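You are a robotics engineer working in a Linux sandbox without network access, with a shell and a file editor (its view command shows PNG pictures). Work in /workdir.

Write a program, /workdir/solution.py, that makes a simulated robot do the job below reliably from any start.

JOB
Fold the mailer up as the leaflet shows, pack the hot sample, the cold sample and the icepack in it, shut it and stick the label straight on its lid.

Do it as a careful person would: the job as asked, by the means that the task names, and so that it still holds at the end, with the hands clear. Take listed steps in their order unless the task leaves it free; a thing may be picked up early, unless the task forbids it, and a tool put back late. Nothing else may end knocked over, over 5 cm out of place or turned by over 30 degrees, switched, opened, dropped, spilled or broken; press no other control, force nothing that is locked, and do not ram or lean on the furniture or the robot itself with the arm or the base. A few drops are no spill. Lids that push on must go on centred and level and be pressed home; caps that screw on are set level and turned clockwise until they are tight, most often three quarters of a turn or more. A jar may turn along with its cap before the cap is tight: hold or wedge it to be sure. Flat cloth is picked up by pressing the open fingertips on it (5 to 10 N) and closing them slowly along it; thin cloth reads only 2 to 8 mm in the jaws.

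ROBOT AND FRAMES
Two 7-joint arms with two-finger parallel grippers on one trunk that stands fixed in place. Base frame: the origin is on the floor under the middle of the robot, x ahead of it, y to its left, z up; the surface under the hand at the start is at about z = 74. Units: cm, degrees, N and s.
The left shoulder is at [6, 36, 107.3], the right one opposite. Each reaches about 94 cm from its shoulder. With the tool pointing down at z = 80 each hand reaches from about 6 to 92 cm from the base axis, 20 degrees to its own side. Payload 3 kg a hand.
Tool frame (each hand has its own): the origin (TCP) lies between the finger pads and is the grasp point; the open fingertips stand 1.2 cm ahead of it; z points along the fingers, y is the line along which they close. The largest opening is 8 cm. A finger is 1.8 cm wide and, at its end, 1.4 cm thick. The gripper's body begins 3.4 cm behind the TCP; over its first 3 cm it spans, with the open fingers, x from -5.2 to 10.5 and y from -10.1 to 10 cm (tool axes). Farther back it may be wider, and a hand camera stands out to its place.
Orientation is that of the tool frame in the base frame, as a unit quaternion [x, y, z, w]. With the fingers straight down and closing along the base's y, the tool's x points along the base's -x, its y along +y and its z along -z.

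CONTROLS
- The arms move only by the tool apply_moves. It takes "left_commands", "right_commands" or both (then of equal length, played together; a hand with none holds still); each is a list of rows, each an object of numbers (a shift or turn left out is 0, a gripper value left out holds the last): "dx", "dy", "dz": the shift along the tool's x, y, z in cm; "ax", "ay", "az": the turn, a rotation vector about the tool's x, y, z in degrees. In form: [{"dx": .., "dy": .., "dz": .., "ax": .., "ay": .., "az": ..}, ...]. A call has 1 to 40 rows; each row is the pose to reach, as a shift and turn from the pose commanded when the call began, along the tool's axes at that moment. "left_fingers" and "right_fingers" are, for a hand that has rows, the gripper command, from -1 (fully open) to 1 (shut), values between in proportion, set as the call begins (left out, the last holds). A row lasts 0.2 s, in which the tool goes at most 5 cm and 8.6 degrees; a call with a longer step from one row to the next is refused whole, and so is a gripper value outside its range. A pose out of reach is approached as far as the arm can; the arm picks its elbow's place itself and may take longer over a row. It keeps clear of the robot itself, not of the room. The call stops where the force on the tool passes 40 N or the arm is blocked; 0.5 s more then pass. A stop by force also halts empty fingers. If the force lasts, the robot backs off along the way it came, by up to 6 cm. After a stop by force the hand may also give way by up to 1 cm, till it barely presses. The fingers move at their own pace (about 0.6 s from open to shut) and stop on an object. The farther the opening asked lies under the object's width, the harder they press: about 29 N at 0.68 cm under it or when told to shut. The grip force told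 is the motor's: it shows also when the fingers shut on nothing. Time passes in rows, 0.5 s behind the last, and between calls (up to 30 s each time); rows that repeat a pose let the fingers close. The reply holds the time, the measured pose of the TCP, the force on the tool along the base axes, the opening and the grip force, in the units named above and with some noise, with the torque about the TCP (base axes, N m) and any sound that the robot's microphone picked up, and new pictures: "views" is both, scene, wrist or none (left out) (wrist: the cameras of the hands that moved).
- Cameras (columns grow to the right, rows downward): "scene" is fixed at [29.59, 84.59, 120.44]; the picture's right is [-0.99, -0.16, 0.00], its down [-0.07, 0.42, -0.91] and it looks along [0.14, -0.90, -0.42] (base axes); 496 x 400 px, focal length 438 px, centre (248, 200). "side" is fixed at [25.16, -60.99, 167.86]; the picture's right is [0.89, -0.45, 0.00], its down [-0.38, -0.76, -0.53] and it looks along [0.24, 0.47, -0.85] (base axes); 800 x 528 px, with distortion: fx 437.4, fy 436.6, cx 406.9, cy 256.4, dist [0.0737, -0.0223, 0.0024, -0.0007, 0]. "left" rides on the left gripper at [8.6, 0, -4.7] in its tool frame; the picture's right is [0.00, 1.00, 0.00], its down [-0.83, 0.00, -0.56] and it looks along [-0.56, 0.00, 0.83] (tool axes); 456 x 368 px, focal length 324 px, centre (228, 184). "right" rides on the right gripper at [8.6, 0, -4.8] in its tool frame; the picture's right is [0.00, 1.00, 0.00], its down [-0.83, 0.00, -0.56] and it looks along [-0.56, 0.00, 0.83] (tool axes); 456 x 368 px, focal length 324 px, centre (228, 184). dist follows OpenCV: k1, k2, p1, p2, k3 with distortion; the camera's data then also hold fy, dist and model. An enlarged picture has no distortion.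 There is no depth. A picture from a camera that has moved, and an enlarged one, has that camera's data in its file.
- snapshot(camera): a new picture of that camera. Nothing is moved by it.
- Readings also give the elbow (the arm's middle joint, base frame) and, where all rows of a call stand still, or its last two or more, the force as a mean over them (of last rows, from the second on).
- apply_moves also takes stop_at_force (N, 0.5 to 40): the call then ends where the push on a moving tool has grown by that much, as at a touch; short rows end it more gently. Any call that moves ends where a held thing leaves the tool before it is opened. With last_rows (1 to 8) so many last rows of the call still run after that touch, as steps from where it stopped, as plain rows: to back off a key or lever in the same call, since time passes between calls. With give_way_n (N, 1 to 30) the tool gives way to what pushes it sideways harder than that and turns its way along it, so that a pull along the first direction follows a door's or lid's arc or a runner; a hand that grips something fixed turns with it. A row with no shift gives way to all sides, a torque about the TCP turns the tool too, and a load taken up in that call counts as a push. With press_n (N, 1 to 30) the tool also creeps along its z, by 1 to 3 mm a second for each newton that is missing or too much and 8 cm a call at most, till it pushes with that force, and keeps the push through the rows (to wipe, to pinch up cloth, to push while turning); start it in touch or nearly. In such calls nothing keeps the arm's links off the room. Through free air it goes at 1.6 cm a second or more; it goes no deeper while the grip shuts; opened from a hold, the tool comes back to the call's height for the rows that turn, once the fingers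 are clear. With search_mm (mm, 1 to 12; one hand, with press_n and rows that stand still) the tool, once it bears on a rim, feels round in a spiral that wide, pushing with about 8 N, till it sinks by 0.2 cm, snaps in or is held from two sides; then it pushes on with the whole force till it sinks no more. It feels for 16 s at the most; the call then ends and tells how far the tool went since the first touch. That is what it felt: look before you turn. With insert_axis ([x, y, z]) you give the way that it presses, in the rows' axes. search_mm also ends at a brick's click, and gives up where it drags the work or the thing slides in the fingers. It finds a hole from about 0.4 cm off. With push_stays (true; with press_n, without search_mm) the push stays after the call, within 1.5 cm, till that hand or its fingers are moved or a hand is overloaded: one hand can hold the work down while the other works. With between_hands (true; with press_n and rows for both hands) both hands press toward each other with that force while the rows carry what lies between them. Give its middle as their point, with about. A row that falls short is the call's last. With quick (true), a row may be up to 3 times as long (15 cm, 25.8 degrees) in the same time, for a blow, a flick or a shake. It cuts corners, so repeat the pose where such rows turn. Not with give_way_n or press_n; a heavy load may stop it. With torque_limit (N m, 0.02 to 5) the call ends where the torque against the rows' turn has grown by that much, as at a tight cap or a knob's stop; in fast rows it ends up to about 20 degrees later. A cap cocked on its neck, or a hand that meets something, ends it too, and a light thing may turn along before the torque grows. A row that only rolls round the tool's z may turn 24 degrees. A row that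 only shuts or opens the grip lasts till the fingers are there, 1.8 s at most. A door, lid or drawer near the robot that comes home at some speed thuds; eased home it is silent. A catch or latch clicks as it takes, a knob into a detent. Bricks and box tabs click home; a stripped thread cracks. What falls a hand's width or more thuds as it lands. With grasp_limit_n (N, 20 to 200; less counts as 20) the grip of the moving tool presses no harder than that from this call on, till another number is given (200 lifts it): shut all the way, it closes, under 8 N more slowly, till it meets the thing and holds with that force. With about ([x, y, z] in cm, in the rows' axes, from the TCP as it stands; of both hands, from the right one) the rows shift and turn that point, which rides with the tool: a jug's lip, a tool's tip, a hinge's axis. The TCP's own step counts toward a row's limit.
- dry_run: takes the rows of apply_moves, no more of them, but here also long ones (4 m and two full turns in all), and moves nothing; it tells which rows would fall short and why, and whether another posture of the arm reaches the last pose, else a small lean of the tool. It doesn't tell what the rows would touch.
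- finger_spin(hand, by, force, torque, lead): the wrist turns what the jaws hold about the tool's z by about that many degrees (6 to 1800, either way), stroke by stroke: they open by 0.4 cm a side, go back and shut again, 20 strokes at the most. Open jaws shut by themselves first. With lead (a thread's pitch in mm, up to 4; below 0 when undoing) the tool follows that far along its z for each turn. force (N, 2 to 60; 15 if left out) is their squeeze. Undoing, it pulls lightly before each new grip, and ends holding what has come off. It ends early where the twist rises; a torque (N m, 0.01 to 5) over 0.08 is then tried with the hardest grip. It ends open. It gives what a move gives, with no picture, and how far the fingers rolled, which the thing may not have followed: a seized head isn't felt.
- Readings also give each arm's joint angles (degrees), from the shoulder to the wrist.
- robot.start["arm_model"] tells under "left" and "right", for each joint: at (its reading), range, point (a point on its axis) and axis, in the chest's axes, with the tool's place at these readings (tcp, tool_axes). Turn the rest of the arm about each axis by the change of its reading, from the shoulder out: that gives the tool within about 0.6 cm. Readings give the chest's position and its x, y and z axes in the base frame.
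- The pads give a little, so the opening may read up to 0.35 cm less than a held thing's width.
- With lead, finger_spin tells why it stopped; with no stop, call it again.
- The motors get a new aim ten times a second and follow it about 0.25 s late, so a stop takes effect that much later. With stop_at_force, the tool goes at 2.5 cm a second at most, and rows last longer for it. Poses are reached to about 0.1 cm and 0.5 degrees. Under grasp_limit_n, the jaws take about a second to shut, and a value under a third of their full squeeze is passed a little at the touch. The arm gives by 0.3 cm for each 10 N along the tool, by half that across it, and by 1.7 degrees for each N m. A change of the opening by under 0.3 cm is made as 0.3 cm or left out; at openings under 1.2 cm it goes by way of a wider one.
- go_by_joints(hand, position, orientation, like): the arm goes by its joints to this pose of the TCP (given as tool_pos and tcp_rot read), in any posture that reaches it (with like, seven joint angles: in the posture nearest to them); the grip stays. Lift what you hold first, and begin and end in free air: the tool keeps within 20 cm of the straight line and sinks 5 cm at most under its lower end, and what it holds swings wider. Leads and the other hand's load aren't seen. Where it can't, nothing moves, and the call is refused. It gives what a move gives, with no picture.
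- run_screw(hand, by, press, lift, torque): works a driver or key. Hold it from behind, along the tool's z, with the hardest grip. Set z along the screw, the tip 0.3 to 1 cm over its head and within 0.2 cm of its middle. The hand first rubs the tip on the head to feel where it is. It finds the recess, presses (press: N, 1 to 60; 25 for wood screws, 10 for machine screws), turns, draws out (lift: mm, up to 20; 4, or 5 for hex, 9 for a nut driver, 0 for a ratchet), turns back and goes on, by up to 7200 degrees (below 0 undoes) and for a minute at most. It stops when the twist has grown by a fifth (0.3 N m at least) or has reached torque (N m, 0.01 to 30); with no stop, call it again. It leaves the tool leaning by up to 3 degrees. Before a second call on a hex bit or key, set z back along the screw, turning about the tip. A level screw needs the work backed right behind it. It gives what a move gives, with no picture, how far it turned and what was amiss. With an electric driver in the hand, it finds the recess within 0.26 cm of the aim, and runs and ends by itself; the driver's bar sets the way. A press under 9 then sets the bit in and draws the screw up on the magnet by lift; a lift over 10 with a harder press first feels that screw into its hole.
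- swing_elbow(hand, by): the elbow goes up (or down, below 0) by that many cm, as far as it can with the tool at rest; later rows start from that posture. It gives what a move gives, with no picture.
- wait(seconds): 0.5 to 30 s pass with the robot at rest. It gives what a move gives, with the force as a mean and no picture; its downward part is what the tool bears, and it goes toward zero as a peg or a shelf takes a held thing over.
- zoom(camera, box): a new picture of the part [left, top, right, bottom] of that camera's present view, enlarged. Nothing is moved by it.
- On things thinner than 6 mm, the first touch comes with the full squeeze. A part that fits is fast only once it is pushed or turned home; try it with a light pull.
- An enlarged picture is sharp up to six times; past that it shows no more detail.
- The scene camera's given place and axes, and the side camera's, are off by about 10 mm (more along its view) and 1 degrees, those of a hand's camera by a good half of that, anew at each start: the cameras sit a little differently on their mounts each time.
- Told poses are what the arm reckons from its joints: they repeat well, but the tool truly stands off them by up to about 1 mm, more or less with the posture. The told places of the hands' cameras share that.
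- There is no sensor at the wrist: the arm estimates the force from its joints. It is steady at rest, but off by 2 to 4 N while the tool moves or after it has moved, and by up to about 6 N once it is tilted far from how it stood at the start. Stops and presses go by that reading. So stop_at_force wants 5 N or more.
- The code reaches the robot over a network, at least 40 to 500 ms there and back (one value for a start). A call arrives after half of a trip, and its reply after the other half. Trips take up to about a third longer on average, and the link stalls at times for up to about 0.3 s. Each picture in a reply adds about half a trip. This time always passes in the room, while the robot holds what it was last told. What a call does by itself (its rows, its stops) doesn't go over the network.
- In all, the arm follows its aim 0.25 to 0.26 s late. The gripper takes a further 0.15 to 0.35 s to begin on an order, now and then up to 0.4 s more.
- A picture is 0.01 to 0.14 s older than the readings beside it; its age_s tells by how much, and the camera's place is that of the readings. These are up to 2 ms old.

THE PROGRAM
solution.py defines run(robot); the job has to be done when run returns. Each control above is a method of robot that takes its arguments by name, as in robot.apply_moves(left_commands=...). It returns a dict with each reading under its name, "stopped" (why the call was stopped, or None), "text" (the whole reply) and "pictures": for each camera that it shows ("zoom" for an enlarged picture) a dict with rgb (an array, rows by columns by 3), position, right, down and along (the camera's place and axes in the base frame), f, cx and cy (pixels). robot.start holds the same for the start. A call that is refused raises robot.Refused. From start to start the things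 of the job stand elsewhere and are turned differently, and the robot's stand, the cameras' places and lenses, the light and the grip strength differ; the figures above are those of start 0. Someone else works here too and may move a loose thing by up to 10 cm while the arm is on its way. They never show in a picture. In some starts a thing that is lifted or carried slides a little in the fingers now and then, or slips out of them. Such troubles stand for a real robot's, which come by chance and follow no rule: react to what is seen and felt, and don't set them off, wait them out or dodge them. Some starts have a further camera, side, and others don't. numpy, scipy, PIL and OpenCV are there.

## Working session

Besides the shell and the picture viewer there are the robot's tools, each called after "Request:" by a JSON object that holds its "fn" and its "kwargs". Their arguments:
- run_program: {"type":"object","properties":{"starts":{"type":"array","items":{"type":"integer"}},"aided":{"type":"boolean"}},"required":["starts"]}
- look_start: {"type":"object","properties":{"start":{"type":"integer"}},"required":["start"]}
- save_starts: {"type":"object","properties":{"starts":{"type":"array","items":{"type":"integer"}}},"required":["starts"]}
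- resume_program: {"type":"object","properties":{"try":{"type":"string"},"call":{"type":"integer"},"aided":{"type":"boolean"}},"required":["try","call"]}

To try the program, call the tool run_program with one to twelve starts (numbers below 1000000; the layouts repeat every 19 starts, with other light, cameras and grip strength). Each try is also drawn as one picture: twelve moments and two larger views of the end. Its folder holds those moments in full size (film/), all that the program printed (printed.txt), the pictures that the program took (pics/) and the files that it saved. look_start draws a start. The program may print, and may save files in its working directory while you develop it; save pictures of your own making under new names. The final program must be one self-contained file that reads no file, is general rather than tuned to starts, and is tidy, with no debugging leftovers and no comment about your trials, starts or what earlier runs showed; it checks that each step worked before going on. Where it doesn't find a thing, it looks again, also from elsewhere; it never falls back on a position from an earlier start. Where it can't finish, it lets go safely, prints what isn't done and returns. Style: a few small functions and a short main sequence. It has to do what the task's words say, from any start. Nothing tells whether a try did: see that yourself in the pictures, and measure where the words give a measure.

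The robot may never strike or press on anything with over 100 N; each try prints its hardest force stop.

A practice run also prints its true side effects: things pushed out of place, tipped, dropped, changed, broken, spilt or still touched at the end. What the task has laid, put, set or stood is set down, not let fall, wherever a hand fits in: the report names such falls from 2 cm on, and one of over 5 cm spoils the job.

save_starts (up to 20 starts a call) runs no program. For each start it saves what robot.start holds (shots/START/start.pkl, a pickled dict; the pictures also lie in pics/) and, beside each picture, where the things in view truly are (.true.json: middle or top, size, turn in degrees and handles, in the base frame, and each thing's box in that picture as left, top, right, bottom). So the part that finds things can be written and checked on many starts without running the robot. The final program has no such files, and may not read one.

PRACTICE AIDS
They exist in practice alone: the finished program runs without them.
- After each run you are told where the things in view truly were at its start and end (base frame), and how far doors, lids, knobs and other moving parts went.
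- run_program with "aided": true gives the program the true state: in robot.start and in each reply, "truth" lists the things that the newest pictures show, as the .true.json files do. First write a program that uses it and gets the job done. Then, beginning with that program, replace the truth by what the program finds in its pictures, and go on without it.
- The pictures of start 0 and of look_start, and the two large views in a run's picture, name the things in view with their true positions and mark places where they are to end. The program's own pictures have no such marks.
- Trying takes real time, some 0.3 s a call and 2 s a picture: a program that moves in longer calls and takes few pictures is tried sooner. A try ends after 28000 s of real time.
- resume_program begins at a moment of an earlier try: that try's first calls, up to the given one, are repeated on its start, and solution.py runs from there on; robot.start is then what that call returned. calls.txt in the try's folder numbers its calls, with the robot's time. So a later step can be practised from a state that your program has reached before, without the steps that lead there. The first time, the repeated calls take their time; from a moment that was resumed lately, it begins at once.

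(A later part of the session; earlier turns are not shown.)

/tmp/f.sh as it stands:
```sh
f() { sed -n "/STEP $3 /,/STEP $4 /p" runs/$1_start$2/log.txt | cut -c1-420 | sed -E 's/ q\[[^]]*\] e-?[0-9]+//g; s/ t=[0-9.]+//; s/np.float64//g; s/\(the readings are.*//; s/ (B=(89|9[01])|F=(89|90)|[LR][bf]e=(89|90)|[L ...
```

View /tmp/m.jpg

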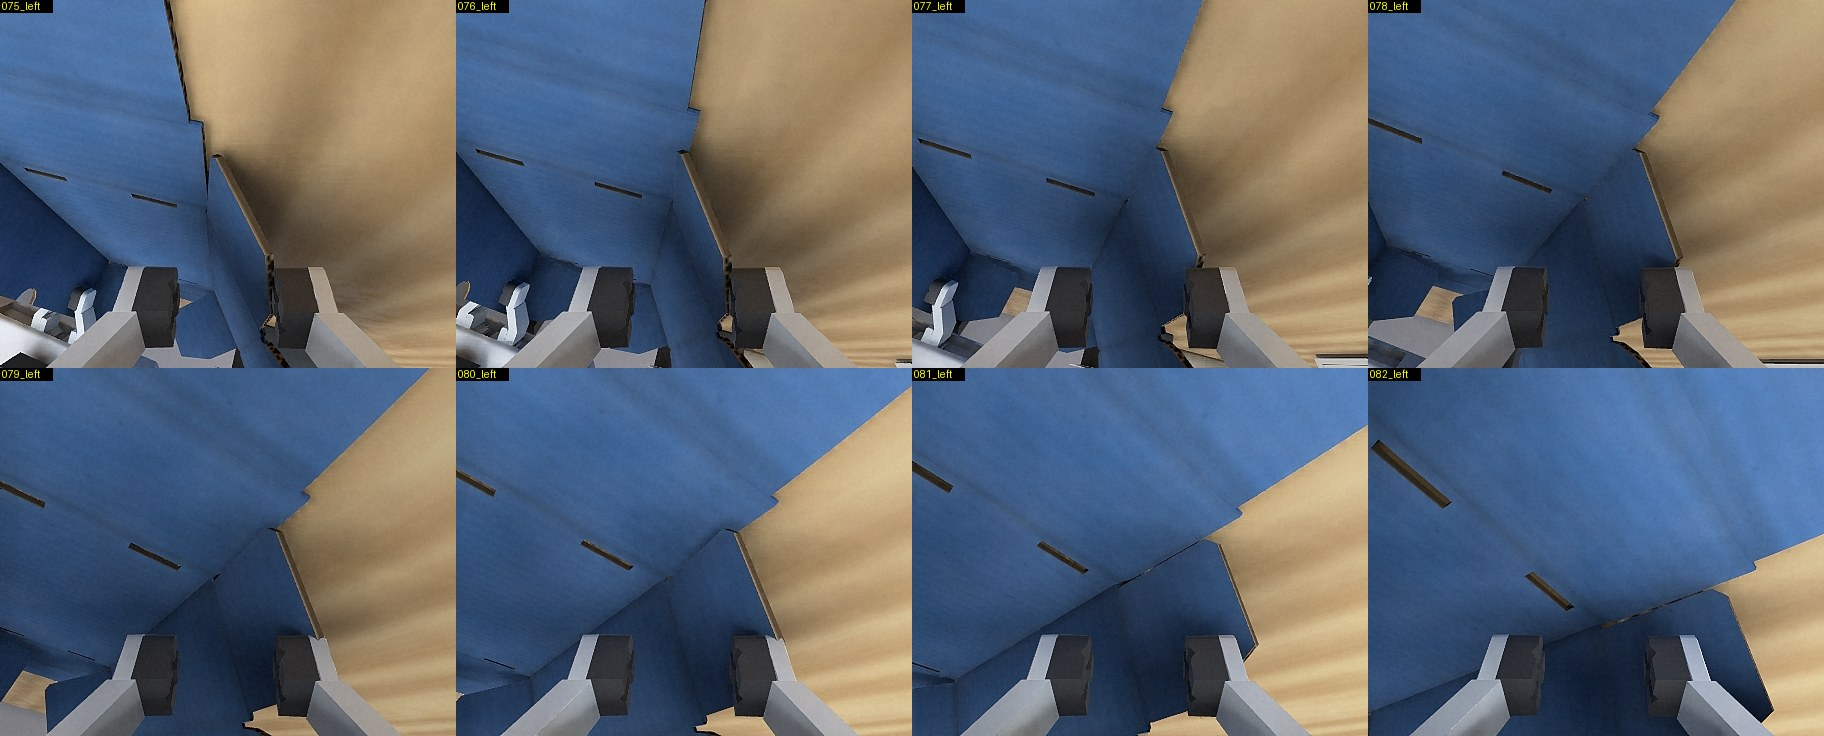

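```bash
cd /workdir; . /tmp/f.sh; f 100 8 10 12 | cut -c1-250; for s in 1 3 4 5 13 14 15 17 18; do echo "== $s"; f 100 $s 10 12 | grep -E "STEP 1[01]|bring_lid|fit" | cut -c1-200;  done
```

```text
STEP 10 pack the icepack call=188 box[-0.2  0.1  0.1] 0.2 tilt0 lid=-19 tuck=60 hot[ 0.2 -5.5  1.1]/-179/0 col[ 0.1 -0.5  1.1]/178/0 ice[0.1 5.1 1.1]/-180/0 ((23.5), (46.1), (0.1))
191 regroup:225 L* F[-1, -1, -4] o5.04/0 R F[-1, 2, 0] o8.0/0 tuck=60 box[-0.2  0.1  0.1] 0.2 tilt0  
   fit [46.08  0.08 -0.22] 0.92 err[ 0.18 -0.12 -0.22]
194 take_hold:675 L* F[-1, 0, -3] o2.46/0 R F[-1, 4, 0] o8.0/0 lid=-19 tuck=60 box[-0.2  0.1  0.1] 0.2 tilt0  
195 take_hold:676 L* F[-2, 0, -1] o2.46/0 R F[-1, 3, 0] o8.0/0 lid=-19 box[-0.2  0.1  0.1] 0.2 tilt0  
196 take_hold:677 L* F[-2, 0, -2] o2.46/0 R F[-1, 3, 0] o8.0/0 lid=-19 box[-0.2  0.1  0.1] 0.2 tilt0  
197 pinch:218 L* F[-2, -1, -2] o0.29/22 R F[-1, 3, 0] o8.0/0 lid=-18 box[-0.1  0.1  0.2] 0.2 tilt0  
198 regroup:225 L F[0, -1, -4] o0.29/21 R* F[0, 2, 2] o8.0/0 box[-0.1  0.1  0.1] 0.2 tilt0  
199 crease_wing:958 L F[-1, 0, -2] o0.29/21 R* F[0, 0, 0] o5.0/0 box[-0.1  0.1  0.1] 0.2 tilt0  
200 pinch:218 L F[0, -1, -3] o0.29/21 R* F[0, 0, 0] o0.27/21 box[-0.1  0.1  0.1] 0.2 tilt0  
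201 crease_wing:960 L F[-1, 0, -4] o0.29/21 R* F[0, 2, 0] o0.27/21 Rwing=61 box[-0.1  0.1  0.1] 0.2 tilt0  
202 crease_wing:961 L F[-3, 2, 4] o0.29/21 R* F[0, 1, 0] o3.78/0 Rwing=29 box[-0.1  0.1  0.1] 0.2 tilt0  
203 crease_wing:963 L F[-2, 0, -2] o0.29/22 R* F[-1, -2, 0] o3.78/0 lid=-20 Rwing=131 tuck=60 box[0.1 0.2 0.2] 1.2 tilt0  
204 crease_wing:965 L F[-1, 2, -3] o0.29/21 R* F[0, -2, 1] o2.83/0 lid=-19 Rwing=139 tuck=60 box[0.1 0.2 0.2] 1.2 tilt0  
205 crease_wing:965 L F[-2, 0, -3] o0.29/21 R* F[-2, 0, 0] o1.89/1 lid=-19 Rwing=153 tuck=60 box[0.  0.2 0.2] 0.2 tilt0  
206 crease_wing:965 L F[-3, -1, -3] o0.29/22 R* F[-1, 0, -1] o1.07/1 lid=-17 Rwing=167 tuck=60 box[0.  0.1 0.2] 0.2 tilt0  
207 crease_wing:965 L F[-2, 0, -3] o0.29/21 R* F[0, 0, 0] o0.65/11 lid=-19 Rwing=172 tuck=60 box[0.  0.1 0.2] 0.2 tilt0  
208 let_go:682 L* F[-1, 0, -4] o2.5/0 R F[0, 1, 0] o0.65/11 lid=-20 Rwing=172 tuck=60 box[0.  0.3 0.2] -0.8 tilt0  
209 regroup:225 L* F[-2, -2, -4] o2.5/0 R F[0, 1, 0] o0.63/10 lid=-20 Rwing=172 tuck=60 box[0.  0.4 0.1] -0.8 tilt0  
210 crease_wing:958 L* F[0, 0, -4] o5.0/0 R F[0, 2, 0] o0.63/10 lid=-20 Rwing=172 tuck=60 box[0.  0.4 0.2] -0.8 tilt0  
211 pinch:218 L* F[0, 1, -3] o0.27/21 R F[0, 1, 0] o0.63/10 lid=-20 Rwing=172 tuck=60 box[-0.1  0.4  0.2] -0.8 tilt0  
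212 crease_wing:960 L* F[-1, 1, -4] o0.27/21 R F[-1, 0, 1] o0.65/10 Lwing=62 lid=-20 Rwing=172 tuck=60 box[-0.2  0.3  0.2] 0.2 tilt0  
213 crease_wing:961 L* F[-2, -2, -5] o3.78/0 R F[0, 2, 1] o0.63/11 Lwing=29 lid=-20 Rwing=172 tuck=60 box[0.  0.3 0.2] -0.8 tilt0  
214 crease_wing:963 L* F[-1, 1, -3] o3.8/1 R F[0, -1, 2] o0.63/10 Lwing=138 lid=-19 Rwing=172 tuck=60 box[0.  0.4 0.2] -1.8 tilt0  
215 crease_wing:965 L* F[0, 3, -4] o2.86/1 R F[0, -1, 2] o0.63/11 Lwing=145 lid=-19 Rwing=172 tuck=60 box[0.  0.4 0.2] -1.8 tilt0  
216 crease_wing:965 L* F[-1, -1, -5] o1.91/2 R F[0, 0, 1] o0.63/10 Lwing=156 lid=-20 Rwing=172 tuck=60 box[-0.1  0.4  0.2] -0.8 tilt0  
217 crease_wing:965 L* F[-1, 0, -5] o1.11/2 R F[-1, 0, 2] o0.65/10 Lwing=167 lid=-20 Rwing=172 tuck=60 box[-0.1  0.3  0.2] 0.2 tilt0  
218 crease_wing:965 L* F[-3, 0, -3] o0.71/12 R F[1, 0, 2] o0.65/10 Lwing=172 lid=-20 Rwing=172 tuck=60 box[-0.1  0.3  0.2] -0.8 tilt0  
STEP 11 crease the wings call=218 box[-0.1  0.3  0.2] -0.8 tilt0 Lwing=172 lid=-20 Rwing=172 tuck=60 hot[ 0.3 -5.2  1.2]/-180/0 col[ 0.  -0.2  1.2]/178/0 ice[-0.2  5.4  1.2]/-180/0 ((23.5), (46.1), (0.1))
221 bring_lid_forward:984 L* F[-2, 0, -6] o0.71/12 R* F[0, 0, 0] o0.65/11 Lwing=172 lid=6 Rwing=172 tuck=60 box[-0.1  0.2  0.2] 0.2 tilt0  
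222 bring_lid_forward:985 L* F[-2, -1, -4] o3.61/0 R* F[0, 2, 1] o3.65/0 Lwing=101 Rwing=104 box[-1.1  0.3  0.1] 0.2 tilt0  
223 tuck_in:1013 L* F[-2, -1, -5] o6.51/0 R* F[1, 0, 0] o6.45/0 Lwing=101 Rwing=104 tuck=60 box[-1.1  0.3  0.1] 0.2 tilt0  
224 tuck_in:1014 L* F[-2, 0, -1] o6.53/0 R* F[1, 2, 4] o6.49/1 Lwing=101 lid=32 Rwing=103 tuck=76 box[-1.1  0.3  0.1] 0.2 tilt0  
225 tuck_in:1016 L* F[-1, 0, -2] o6.07/1 R* F[0, 1, 2] o5.96/0 Lwing=101 lid=35 Rwing=103 tuck=88 box[-0.8  0.3  0.1] 1.2 tilt0  
226 tuck_in:1016 L* F[-2, 1, 0] o5.42/1 R* F[0, 1, 2] o5.38/0 Lwing=101 lid=38 Rwing=103 tuck=95 box[-0.1  0.2  0.1] 0.2 tilt0  
227 tuck_in:1016 L* F[-1, 1, -3] o4.85/0 R* F[0, 3, 3] o4.81/1 Lwing=101 lid=42 Rwing=103 tuck=92 box[0.9 0.3 0.1] 0.2 tilt0  
228 tuck_in:1016 L* F[-2, 0, -1] o4.28/1 R* F[0, 2, 1] o4.37/3 Lwing=101 lid=43 Rwing=103 tuck=102 box[1.1 0.3 0.1] 0.2 tilt0  
229 tuck_in:1017 L* F[0, 2, 23] o4.58/13 R* F[2, 2, 28] o4.56/12 Lwing=101 lid=60 Rwing=103 tuck=101 box[1.1 0.3 0.1] 0.2 tilt0  
230 tuck_in:1018 L* F[6, 1, 21] o5.88/8 R* F[6, 1, 29] o5.84/8 Lwing=101 lid=63 Rwing=103 tuck=94 box[1.1 0.3 0.1] 0.2 tilt0  
231 tuck_in:1019 L* F[8, 0, 26] o7.33/8 R* F[8, 3, 33] o7.33/7 Lwing=101 lid=63 Rwing=103 tuck=93 box[1.1 0.3 0.1] 0.2 tilt0  
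232 tuck_in:1020 L* F[-2, -1, -5] o6.97/1 R* F[0, 1, 1] o6.97/0 Lwing=101 lid=64 Rwing=103 tuck=67 box[1.  0.3 0.1] 0.2 tilt0  !!['stopped in row 2 (right hand): the force on the tool passed its limit at 49 N 
233 tuck_in:1020 L* F[-1, -3, 6] o7.01/0 R* F[1, 2, 13] o7.43/1 F=91 Lwing=101 Rwing=103 tuck=42 box[0.9 0.3 0.1] 1.2 tilt0  
234 tuck_in:1021 L* F[-2, -1, -3] o6.99/0 R* F[0, 3, 0] o7.41/0 Lwing=101 Rwing=103 tuck=52 box[0.9 1.  0.1] -0.8 tilt0  
235 regroup:225 L F[-1, 0, -4] o6.99/0 R* F[-2, 2, -1] o7.41/0 F=91 Lwing=101 lid=47 Rwing=103 tuck=52 box[0.9 1.  0.1] -0.8 tilt0  
236 regroup:225 L* F[-3, 0, -2] o6.99/0 R F[-1, 2, 0] o7.41/0 Lwing=101 lid=47 Rwing=103 tuck=52 box[0.9 1.  0.1] -0.8 tilt0  
   fit [46.11  0.99 -1.52] 0.24 err[-0.89 -0.11 -0.52]
238 locate_box:547 L* F[0, -2, -1] o6.99/0 R F[-2, 2, 0] o7.41/0 Lwing=101 lid=47 Rwing=103 tuck=52 box[0.9 1.  0.1] -0.8 tilt0  
   fit [46.85  0.96 -1.69] 0.64 err[-0.15 -0.14 -0.69]
FAILED shut the lid Trouble('the lid is not down in the box') 
STEP 12 shut the lid call=240 box[0.2 0.1 0.1] 0.7 tilt0 Lwing=101 lid=47 Rwing=103 tuck=52 hot[ 0.1 -5.6  1.1]/181/0 col[-0.1 -0.5  1.1]/180/0 ice[-0.4  5.2  1.1]/-178/0 ((23.5), (46.8), (1.0))
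== 1
STEP 10 pack the icepack call=185 box[-0.2 -0.   0.1] 0.3 tilt0 lid=-19 tuck=60 hot[ 0.2 -5.3  1.1]/0/0 col[-0.  -0.5  1.1]/0/0 ice[-0.   5.2  1.1]/-1/0 ((33.5), (46.1), (-2.4))
   fit [46.1  -2.38 -0.24] 0.76 err[ 0.2   0.02 -0.24]
STEP 11 crease the wings call=215 box[0.  0.3 0.2] 0.2 tilt0 Lwing=172 lid=-20 Rwing=172 tuck=60 hot[ 0.3 -5.   1.2]/0/0 col[ 0.1 -0.3  1.2]/1/0 ice[-0.3  5.5  1.2]/0/0 ((33.5), (46.1), (-2.4))
218 bring_lid_forward:984 L* F[0, 1, 1] o0.72/10 R* F[1, -5, -2] o0.65/12 Lwing=172 lid=5 Rwing=172 tuck=60 box[0.  0.2 0.2] 0.2 tilt0  
219 bring_lid_forward:985 L* F[1, -1, 3] o3.61/0 R* F[1, -7, -2] o3.53/0 Lwing=101 Rwing=104 box[-0.8  0.2  0.1] 0.2 tilt0  
   fit [46.15 -2.2  -0.48] 1.0 err[ 0.15 -0.   -0.48]
== 3
STEP 10 pack the icepack call=187 box[-0.  -0.   0.1] -0.3 tilt0 lid=-19 tuck=61 hot[ 0.4 -5.7  1.1]/180/0 col[ 0.4 -0.5  1.1]/179/0 ice[0.1 5.1 1.1]/-179/0 ((33.5), (46.0), (0.4))
   fit [46.04  0.35  0.24] 1.0 err[ 0.04 -0.05  0.24]
STEP 11 crease the wings call=217 box[-0.   0.2  0.2] -0.2 tilt0 Lwing=172 lid=-20 Rwing=172 tuck=61 hot[ 0.4 -5.4  1.2]/180/0 col[ 0.2 -0.3  1.2]/-180/0 ice[-0.5  5.3  1.2]/-178/0 ((33.5), (46.0), (0
220 bring_lid_forward:984 L* F[-1, 2, -1] o0.73/12 R* F[0, -1, 0] o0.64/13 Lwing=172 lid=6 Rwing=172 tuck=61   
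221 bring_lid_forward:985 L* F[0, -1, 0] o3.63/0 R* F[0, 0, 0] o3.63/0 Lwing=102 lid=4 Rwing=104 box[-0.5  0.3  0.1] -0.2 tilt0  
   fit [45.66  0.64  1.2 ] 1.0 err[-0.54 -0.06  1.2 ]
== 4
STEP 10 pack the icepack call=204 box[-0.1  0.1  0.1] 0.2 tilt0 lid=-19 hot[-0.2 -5.5  1.1]/0/0 col[ 0.1 -0.7  1.1]/0/0 ice[0.4 5.1 1.1]/0/0 ((23.5), (45.9), (0.2))
   fit [45.9   0.12 -0.21] 0.76 err[ 0.1  -0.18 -0.21]
STEP 11 crease the wings call=234 box[-0.1  0.4  0.2] 0.2 tilt0 Lwing=172 lid=-20 Rwing=172 tuck=61 hot[-0.3 -5.2  1.2]/-1/0 col[-0.1 -0.3  1.2]/0/0 ice[-0.   5.4  1.2]/0/0 ((23.5), (45.9), (0.1))
237 bring_lid_forward:984 L* F[-3, 0, -2] o0.73/17 R* F[0, -2, 2] o0.63/24 Lwing=172 lid=6 tuck=61 box[-0.1  0.3  0.2] 0.2 tilt0  
238 bring_lid_forward:985 L* F[-5, -1, -1] o3.6/0 R* F[3, -1, -1] o3.6/0 Lwing=103 lid=2 Rwing=104 box[-1.1  0.2  0.1] 2.2 tilt0  
   fit [46.11  0.05  0.26] 1.0 err[ 0.01 -0.15  0.26]
== 5
STEP 10 pack the icepack call=179 box[-0.2 -0.1  0.1] -0.1 tilt0 lid=-19 tuck=60 hot[ 0.2 -5.5  1.1]/2/0 col[ 0.1 -0.6  1.1]/-0/0 ice[-0.   5.2  1.1]/-180/0 ((33.5), (46.1), (0.6))
   fit [46.04  0.48  0.12] 0.73 err[ 0.14 -0.02  0.12]
STEP 11 crease the wings call=209 box[-0.   0.2  0.2] -0.1 tilt0 Lwing=172 lid=-20 Rwing=172 tuck=60 hot[ 0.2 -5.2  1.2]/2/0 col[ 0.1 -0.3  1.2]/1/0 ice[-0.6  5.3  1.2]/-178/0 ((33.5), (46.0), (0.5))
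212 bring_lid_forward:984 L* F[-1, 3, 0] o0.69/16 R* F[-1, -2, 3] o0.66/13 Lwing=172 lid=6 Rwing=172 tuck=60   
213 bring_lid_forward:985 L* F[-2, 0, 2] o3.6/0 R* F[0, 0, 1] o3.56/0 Lwing=101 Rwing=104 box[-0.8  0.1  0.1] -0.1 tilt0  
   fit [45.96  0.58  0.07] 1.0 err[-0.54 -0.02  0.07]
== 13
STEP 10 pack the icepack call=181 box[-0.2 -0.1  0.1] -0.3 tilt0 lid=-19 tuck=60 hot[ 0.6 -5.5  1.1]/-179/0 col[ 0.6 -0.6  1.1]/180/0 ice[0.4 5.  1.1]/179/0 ((33.5), (46.2), (-2.3))
   fit [46.16 -2.35  0.4 ] 1.0 err[0.16 0.05 0.4 ]
STEP 11 crease the wings call=211 box[-0.1  0.1  0.2] -0.4 tilt0 Lwing=172 lid=-20 Rwing=172 tuck=60 hot[ 0.8 -5.2  1.2]/-178/0 col[ 0.6 -0.3  1.2]/-180/0 ice[-0.   5.4  1.2]/-179/0 ((33.5), (46.2), (
214 bring_lid_forward:984 L* F[-5, 6, 1] o0.69/14 R* F[-3, -2, 0] o0.64/15 Lwing=172 lid=6 Rwing=172 tuck=60 box[0.  0.1 0.2] -0.4 tilt0  
215 bring_lid_forward:985 L* F[-4, 4, 1] o3.59/0 R* F[-4, -3, 2] o3.66/0 Lwing=102 Rwing=104 box[-0.8  0.1  0.1] -1.4 tilt0  
   fit [46.06 -2.06 -0.24] 1.0 err[-0.04  0.04 -0.24]
== 14
STEP 10 pack the icepack call=178 box[-0.1  0.   0.1] -0.2 tilt0 lid=-19 tuck=61 hot[ 0.  -5.5  1.1]/2/0 col[ 0.1 -0.5  1.1]/1/0 ice[0.2 5.1 1.1]/-0/0 ((23.5), (46.1), (-5.0))
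   fit [46.11 -5.04  0.12] 0.95 err[ 0.11 -0.04  0.12]
STEP 11 crease the wings call=208 box[-0.   0.4  0.3] -0.1 tilt1 Lwing=172 lid=-20 Rwing=172 tuck=61 hot[-0.1 -5.1  1.2]/1/1 col[ 0.1 -0.2  1.3]/-0/1 ice[-0.2  5.4  1.3]/-0/1 ((23.5), (46.1), (-5.0))
211 bring_lid_forward:984 L* F[3, 0, 1] o0.7/22 R* F[1, -3, 1] o0.59/36 Lwing=172 lid=6 Rwing=172 tuck=61 box[-0.   0.3  0.2] -0.1 tilt0  
212 bring_lid_forward:985 L* F[3, -3, 2] o3.58/0 R* F[0, 0, -2] o3.58/0 Lwing=102 Rwing=104 box[-0.7  0.3  0.1] -2.1 tilt0  
   fit [46.46 -4.66 -0.02] 1.0 err[-0.04  0.04 -0.02]
== 15
STEP 10 pack the icepack call=191 box[-0.2 -0.   0.1] -0.2 tilt0 lid=-18 tuck=60 hot[ 0.4 -5.4  1.1]/1/0 col[ 0.2 -0.6  1.1]/-0/0 ice[0.1 5.  1.1]/-0/0 ((28.75), (46.3), (0.3))
   fit [46.33  0.22  0.12] 1.0 err[ 0.23 -0.08  0.12]
STEP 11 crease the wings call=221 box[-0.   0.4  0.2] -0.1 tilt0 Lwing=172 lid=-20 Rwing=172 tuck=60 hot[ 0.6 -5.   1.2]/-0/0 col[ 0.4 -0.2  1.2]/-0/0 ice[0.3 5.5 1.2]/-0/0 ((28.75), (46.3), (0.2))
224 bring_lid_forward:984 L* F[3, 2, -1] o0.7/20 R* F[-2, -2, -2] o0.61/15 Lwing=172 lid=6 Rwing=172 tuck=60   
225 bring_lid_forward:985 L* F[4, 0, 2] o3.58/0 R* F[-2, -2, -2] o3.62/0 Lwing=101 Rwing=104 box[-0.1  0.2  0.1] -0.1 tilt0  
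   fit [46.2   0.24 -0.49] 1.0 err[-0.3  -0.16 -0.49]
== 17
STEP 10 pack the icepack call=181 box[-0.2 -0.1  0.1] -0.5 tilt0 Lwt=90 lid=-19 tuck=61 hot[ 0.3 -5.5  1.1]/0/0 col[ 0.3 -0.5  1.1]/-1/0 ice[0.3 5.1 1.1]/-1/0 ((28.5), (46.3), (-1.1))
   fit [46.25 -1.06  0.52] 1.0 err[0.15 0.14 0.52]
STEP 11 crease the wings call=211 box[-0.   0.1  0.2] -0.5 tilt0 Lwing=172 Lwt=90 lid=-20 Riw=88 Rwing=172 Rwt=91 tuck=60 hot[ 0.4 -5.2  1.2]/0/0 col[ 0.3 -0.3  1.2]/0/0 ice[0.3 5.4 1.2]/0/0 ((28.5), 
214 bring_lid_forward:984 L* F[2, 3, 1] o0.65/21 R* F[-2, -1, 2] o0.62/24 Lwing=172 Lwt=90 lid=6 Riw=88 Rwing=172 Rwt=91 tuck=60 box[-0.   0.1  0.2] -0.5 tilt0  
215 bring_lid_forward:985 L* F[3, -1, 3] o3.55/0 R* F[-1, 0, 1] o3.62/0 Lwing=101 Lwt=90 Riw=88 Rwing=104 Rwt=91 box[-0.3 -0.2  0.1] 0.5 tilt0  
   fit [45.87 -1.17  0.61] 1.0 err[ 0.07  0.03 -0.39]
== 18
STEP 10 pack the icepack call=178 box[-0.1  0.2  0.1] 0.3 tilt0 lid=-19 hot[-0.3 -5.6  1.1]/1/0 col[-0.  -0.6  1.1]/-1/0 ice[-0.2  5.1  1.1]/-1/0 ((33.5), (46.0), (-0.0))
   fit [46.03 -0.05 -0.39] 1.0 err[ 0.13 -0.25 -0.39]
STEP 11 crease the wings call=208 box[-0.   0.5  0.2] -0.6 tilt0 Lwing=172 lid=-20 Riw=88 Rwing=172 Rwt=92 tuck=60 hot[-0.3 -5.3  1.2]/0/0 col[-0.1 -0.3  1.2]/-1/0 ice[-0.5  5.3  1.3]/0/0 ((33.5), (46
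211 bring_lid_forward:984 L* F[0, 3, 3] o0.71/18 R* F[0, -5, 2] o0.56/39 lid=6 Riw=88 Rwt=92 tuck=60   
212 bring_lid_forward:985 L* F[0, 2, 3] o3.63/0 R* F[5, -3, -2] o3.56/0 Lwing=102 Riw=88 Rwing=104 Rwt=92 box[-0.3  0.3  0.1] 0.4 tilt0  
   fit [45.97  0.15 -0.75] 0.91 err[-0.03 -0.25 -0.75]
```

```bash
cd /workdir; . /tmp/f.sh; for s in 1 3 4 5 13 14 15 17 18; do echo "== $s"; f 100 $s 11 12 | grep -E "tuck_in:101[3467]" | sed -E 's/ [LR](wing|wt|iw)=[0-9]+//g; s/tuck_in://; s/ tilt0//' | cut -c1-130;  done; cd runs/100_start8; ls pics | grep png | tail -42 | tr '\n' ' '
```

```text
== 1
220 1013 L* F[1, 1, 1] o6.5/0 R* F[0, -4, -2] o6.46/0 lid=2 tuck=60 box[-0.8  0.2  0.1] 0.2  
221 1014 L* F[0, -1, 3] o6.54/0 R* F[2, -6, -2] o6.46/0 lid=31 tuck=77 box[-0.8  0.2  0.1] 0.2  
222 1016 L* F[-1, -2, 5] o6.08/1 R* F[1, -4, -2] o5.97/0 lid=33 tuck=92 box[-0.8  0.2  0.1] 0.2  
223 1016 L* F[0, 0, 4] o5.4/1 R* F[0, -5, 0] o5.4/0 lid=35 tuck=100 box[-0.3  0.2  0.1] -0.8  
224 1016 L* F[-2, 0, 4] o4.86/1 R* F[2, -6, 1] o4.71/2 lid=36 tuck=110 box[-0.1  0.2  0.1] 0.2  
225 1016 L* F[-2, 1, 8] o4.37/4 R* F[0, -5, 1] o4.45/10 lid=37 tuck=115 box[0.1 0.2 0.1] 0.2  
226 1017 L* F[-3, -1, 6] o4.03/16 R* F[-1, -6, 1] o3.99/16 lid=66 tuck=115 box[0.4 0.2 0.1] 0.2  !!['stopped in row 6 (right hand)
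227 1017 L* F[-4, 0, 9] o3.95/15 R* F[0, -6, 1] o3.95/14 lid=68 tuck=115 box[0.4 0.2 0.1] 0.2  
== 3
222 1013 L* F[-1, 0, 0] o6.53/0 R* F[-1, -1, -2] o6.53/0 lid=4 tuck=61   
223 1014 L* F[1, 1, 1] o6.56/0 R* F[-1, -2, 0] o6.56/0 lid=30 tuck=78   
224 1016 L* F[0, 2, 1] o6.05/0 R* F[-1, 0, 0] o5.98/1 lid=30 tuck=91   
225 1016 L* F[-1, 1, 2] o5.41/1 R* F[-1, -2, 0] o5.41/0 lid=31 tuck=104   
226 1016 L* F[0, 1, 4] o4.84/7 R* F[-1, 0, 2] o4.55/16 lid=32 tuck=115   
227 1016 L* F[-2, 2, 6] o4.58/12 R* F[-1, -3, 4] o4.47/11 lid=36 tuck=115   
228 1017 L* F[1, 1, 1] o4.29/5 R* F[1, 0, 0] o4.25/3 tuck=115 box[0.2 0.3 0.1] -0.2  
== 4
239 1013 L* F[-5, 0, -1] o6.51/0 R* F[4, -2, -1] o6.51/0 lid=2 tuck=61 box[-1.1  0.2  0.1] 2.2  
240 1014 L* F[-5, -3, 0] o6.54/0 R* F[4, -1, 1] o6.51/0 lid=32 tuck=77 box[-1.1  0.2  0.1] 2.2  
241 1016 L* F[-7, 0, 4] o6.02/2 R* F[4, 0, 1] o6.02/0 lid=34 tuck=91 box[-0.9  0.2  0.1] 1.2  
242 1016 L* F[-6, -1, 0] o5.42/1 R* F[2, -2, 2] o5.42/1 lid=37 tuck=96 box[-0.2  0.2  0.1] 0.2  
243 1016 L* F[-7, 0, 2] o4.83/1 R* F[4, -2, 1] o4.83/1 lid=38 tuck=103 box[0.3 0.1 0.1] 0.2  
244 1016 L* F[-5, 0, 0] o4.3/3 R* F[4, -1, 1] o4.13/2 lid=39 tuck=115 box[0.3 0.1 0.1] 1.2  !!['stopped in row 2 (left hand): the 
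245 1016 L* F[-6, 0, 2] o4.3/2 R* F[2, -2, 2] o4.13/1 lid=39 tuck=115 box[0.3 0.1 0.1] 1.2  
246 1017 L* F[-6, -1, 0] o4.3/2 R* F[2, -2, 3] o4.09/1 lid=69 tuck=110 box[0.6 0.1 0.1] 1.2  
== 5
214 1013 L* F[1, -1, 4] o6.5/0 R* F[0, -1, 3] o6.47/0 tuck=60   
215 1014 L* F[1, 2, 4] o6.5/0 R* F[0, -1, 5] o6.47/0 lid=30 tuck=78   
216 1016 L* F[-2, 0, 6] o6.01/0 R* F[-1, 0, 4] o6.01/1 lid=32 tuck=91   
217 1016 L* F[-2, 0, 4] o5.45/0 R* F[-1, 0, 6] o5.41/1 lid=34 tuck=99   
218 1016 L* F[-1, 0, 7] o4.59/1 R* F[-1, 0, 7] o4.62/1 lid=35 tuck=112   
219 1016 L* F[-2, 0, 10] o4.29/4 R* F[-3, -1, 7] o4.46/7 lid=36 tuck=115   
220 1017 L* F[0, -2, 5] o4.22/2 R* F[-1, 0, 5] o4.29/2 lid=67 tuck=113 box[0.5 0.1 0.1] -0.1  
== 13
216 1013 L* F[-4, 6, 1] o6.49/0 R* F[-4, -1, 0] o6.44/0 lid=3 tuck=60 box[-0.8  0.1  0.1] -1.4  
217 1014 L* F[-3, 5, 1] o6.49/0 R* F[-3, -1, 4] o6.46/1 lid=31 tuck=77 box[-0.8  0.2  0.1] -1.4  
218 1016 L* F[-3, 5, 1] o5.98/0 R* F[-5, -3, 2] o6.0/0 lid=33 tuck=89 box[-0.7  0.2  0.1] -0.4  
219 1016 L* F[-4, 7, 3] o5.41/0 R* F[-4, -1, 3] o5.43/1 lid=35 tuck=97 box[-0.2  0.2  0.1] -0.4  
220 1016 L* F[-4, 5, 3] o4.67/2 R* F[0, 2, 3] o4.62/2 lid=36 tuck=110 box[0.  0.3 0.1] -0.4  
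221 1016 L* F[-5, 3, 7] o4.05/23 R* F[-4, 1, 10] o3.98/22 lid=38 tuck=115 box[0.2 0.3 0.2] -0.4  
222 1017 L* F[-4, 6, 5] o4.19/0 R* F[-3, -2, 1] o4.28/3 tuck=110 box[0.6 0.3 0.1] -0.4  
== 14
213 1013 L* F[4, -1, 2] o6.5/0 R* F[0, -2, -2] o6.5/0 lid=4 tuck=61 box[-0.7  0.3  0.1] -2.1  
214 1014 L* F[4, -2, 1] o6.5/0 R* F[2, -1, 0] o6.5/0 lid=31 tuck=77 box[-0.7  0.3  0.1] -2.1  
215 1016 L* F[4, -3, 1] o5.99/0 R* F[-1, -1, 2] o6.02/1 lid=33 tuck=90 box[-0.6  0.3  0.1] -2.1  
216 1016 L* F[2, -3, 2] o5.38/0 R* F[-1, -2, 1] o5.46/1 lid=35 tuck=100 box[-0.3  0.3  0.1] -1.1  
217 1016 L* F[2, -2, 2] o4.82/1 R* F[0, -1, 2] o4.79/1 lid=37 tuck=106 box[0.1 0.3 0.1] -0.1  
218 1016 L* F[1, -1, 5] o4.26/2 R* F[-1, 0, 2] o4.28/4 lid=39 tuck=115 box[0.3 0.3 0.1] -0.1  
219 1017 L* F[4, -1, 4] o4.26/2 R* F[-1, -1, -1] o4.23/1 tuck=110 box[0.6 0.3 0.1] -0.1  
== 15
226 1013 L* F[3, 2, 2] o6.5/0 R* F[-3, -2, -4] o6.53/0 lid=5 tuck=60   
227 1014 L* F[4, 0, 4] o6.5/0 R* F[-2, -3, -1] o6.56/1 lid=31 tuck=73   
228 1016 L* F[3, 2, 3] o6.02/1 R* F[-3, -2, -2] o6.05/1 lid=32 tuck=88   
229 1016 L* F[3, 1, 5] o5.28/2 R* F[0, -1, -2] o5.38/0 lid=32 tuck=103   
230 1016 L* F[4, 1, 2] o4.77/0 R* F[-3, 0, 1] o4.83/1 lid=33 tuck=114   !!['stopped in row 2 (left hand): the held thing left the 
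231 1016 L* F[4, 2, 5] o4.8/1 R* F[-2, 0, 0] o4.8/1 lid=33 tuck=115   
232 1016 L* F[0, 3, 9] o4.51/15 R* F[-4, -2, 4] o4.54/14 lid=37 tuck=115   
233 1017 L* F[3, 3, 5] o4.32/7 R* F[-2, -1, 0] o4.35/7 lid=67 tuck=115 box[0.2 0.2 0.1] -0.1  
== 17
216 1013 L* F[1, 2, 3] o6.45/0 R* F[1, 0, -1] o6.53/0 lid=4 tuck=60 box[-0.3 -0.2  0.1] 0.5  
217 1014 L* F[5, -3, 6] o6.5/1 R* F[1, 2, 3] o6.55/0 lid=30 tuck=75 box[-0.3 -0.2  0.1] 0.5  
218 1016 L* F[5, 1, 4] o6.0/1 R* F[0, 0, 2] o6.05/1 lid=31 tuck=88 box[-0.4 -0.2  0.1] -0.5  
219 1016 L* F[4, 0, 3] o5.4/0 R* F[0, -2, 4] o5.22/3 lid=32 tuck=104 box[-0.4 -0.2  0.1] -0.5  
220 1016 L* F[3, 1, 3] o4.83/1 R* F[1, 0, 4] o4.85/0 lid=33 tuck=113 box[-0.4 -0.2  0.1] -0.5  !!['stopped in row 2 (right hand): 
221 1016 L* F[2, 0, 3] o4.83/1 R* F[0, -1, 5] o4.85/1 lid=33 tuck=114 box[-0.4 -0.2  0.1] 0.5  
222 1016 L* F[1, 4, 11] o4.42/17 R* F[-3, -2, 6] o4.5/25 lid=36 tuck=115 box[-0.1 -0.2  0.2] 0.5  
223 1017 L* F[3, -1, 9] o4.33/13 R* F[-2, 1, 5] o4.35/15 lid=66 tuck=115 box[ 0.2 -0.2  0.1] 0.5  
== 18
213 1013 L* F[1, 1, 1] o6.52/0 R* F[3, -3, -3] o6.45/0 lid=4 tuck=60   
214 1014 L* F[3, 1, 3] o6.52/0 R* F[2, -3, 1] o6.47/0 lid=31 tuck=75   
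215 1016 L* F[0, 1, 3] o6.03/0 R* F[3, -4, 0] o5.96/0 lid=32 tuck=88   
216 1016 L* F[1, 2, 4] o5.45/0 R* F[2, -4, -3] o5.4/0 lid=34 tuck=99   
217 1016 L* F[1, 2, 4] o4.82/2 R* F[5, -3, 0] o4.82/1 lid=35 tuck=110   
218 1016 L* F[0, 2, 8] o4.33/10 R* F[-1, -2, 6] o4.07/33 lid=37 tuck=115   
219 1017 L* F[0, 1, 5] o4.21/2 R* F[1, -2, 3] o3.89/26 lid=67 tuck=115 box[0.2 0.4 0.1] 0.4  !!['stopped in row 6 (left hand): the
220 1017 L* F[-1, 2, 4] o4.23/3 R* F[2, -2, 1] o4.21/1 lid=69 tuck=114 box[0.4 0.4 0.1] 0.4  
220_scene.png 221_side.png 223_left.png 224_right.png 228_left.png 231_right.png 244_left.png 252_scene.png 253_side.png 254_left.png 254_right.png 255_left.png 255_right.png 256_left.png 256_right.png 257_left.png 257_right.png 258_left.png 258_right.png 259_left.png 259_right.png 260_left.png 260_right.png 261_left.png 261_right.png 262_left.png 262_right.png 263_left.png 263_right.png 265_left.png 265_right.png 266_left.png 266_right.png 267_left.png 267_right.png 268_left.png 268_right.png 271_left.png 273_left.png 274_left.png 275_scene.png 276_side.png 
```

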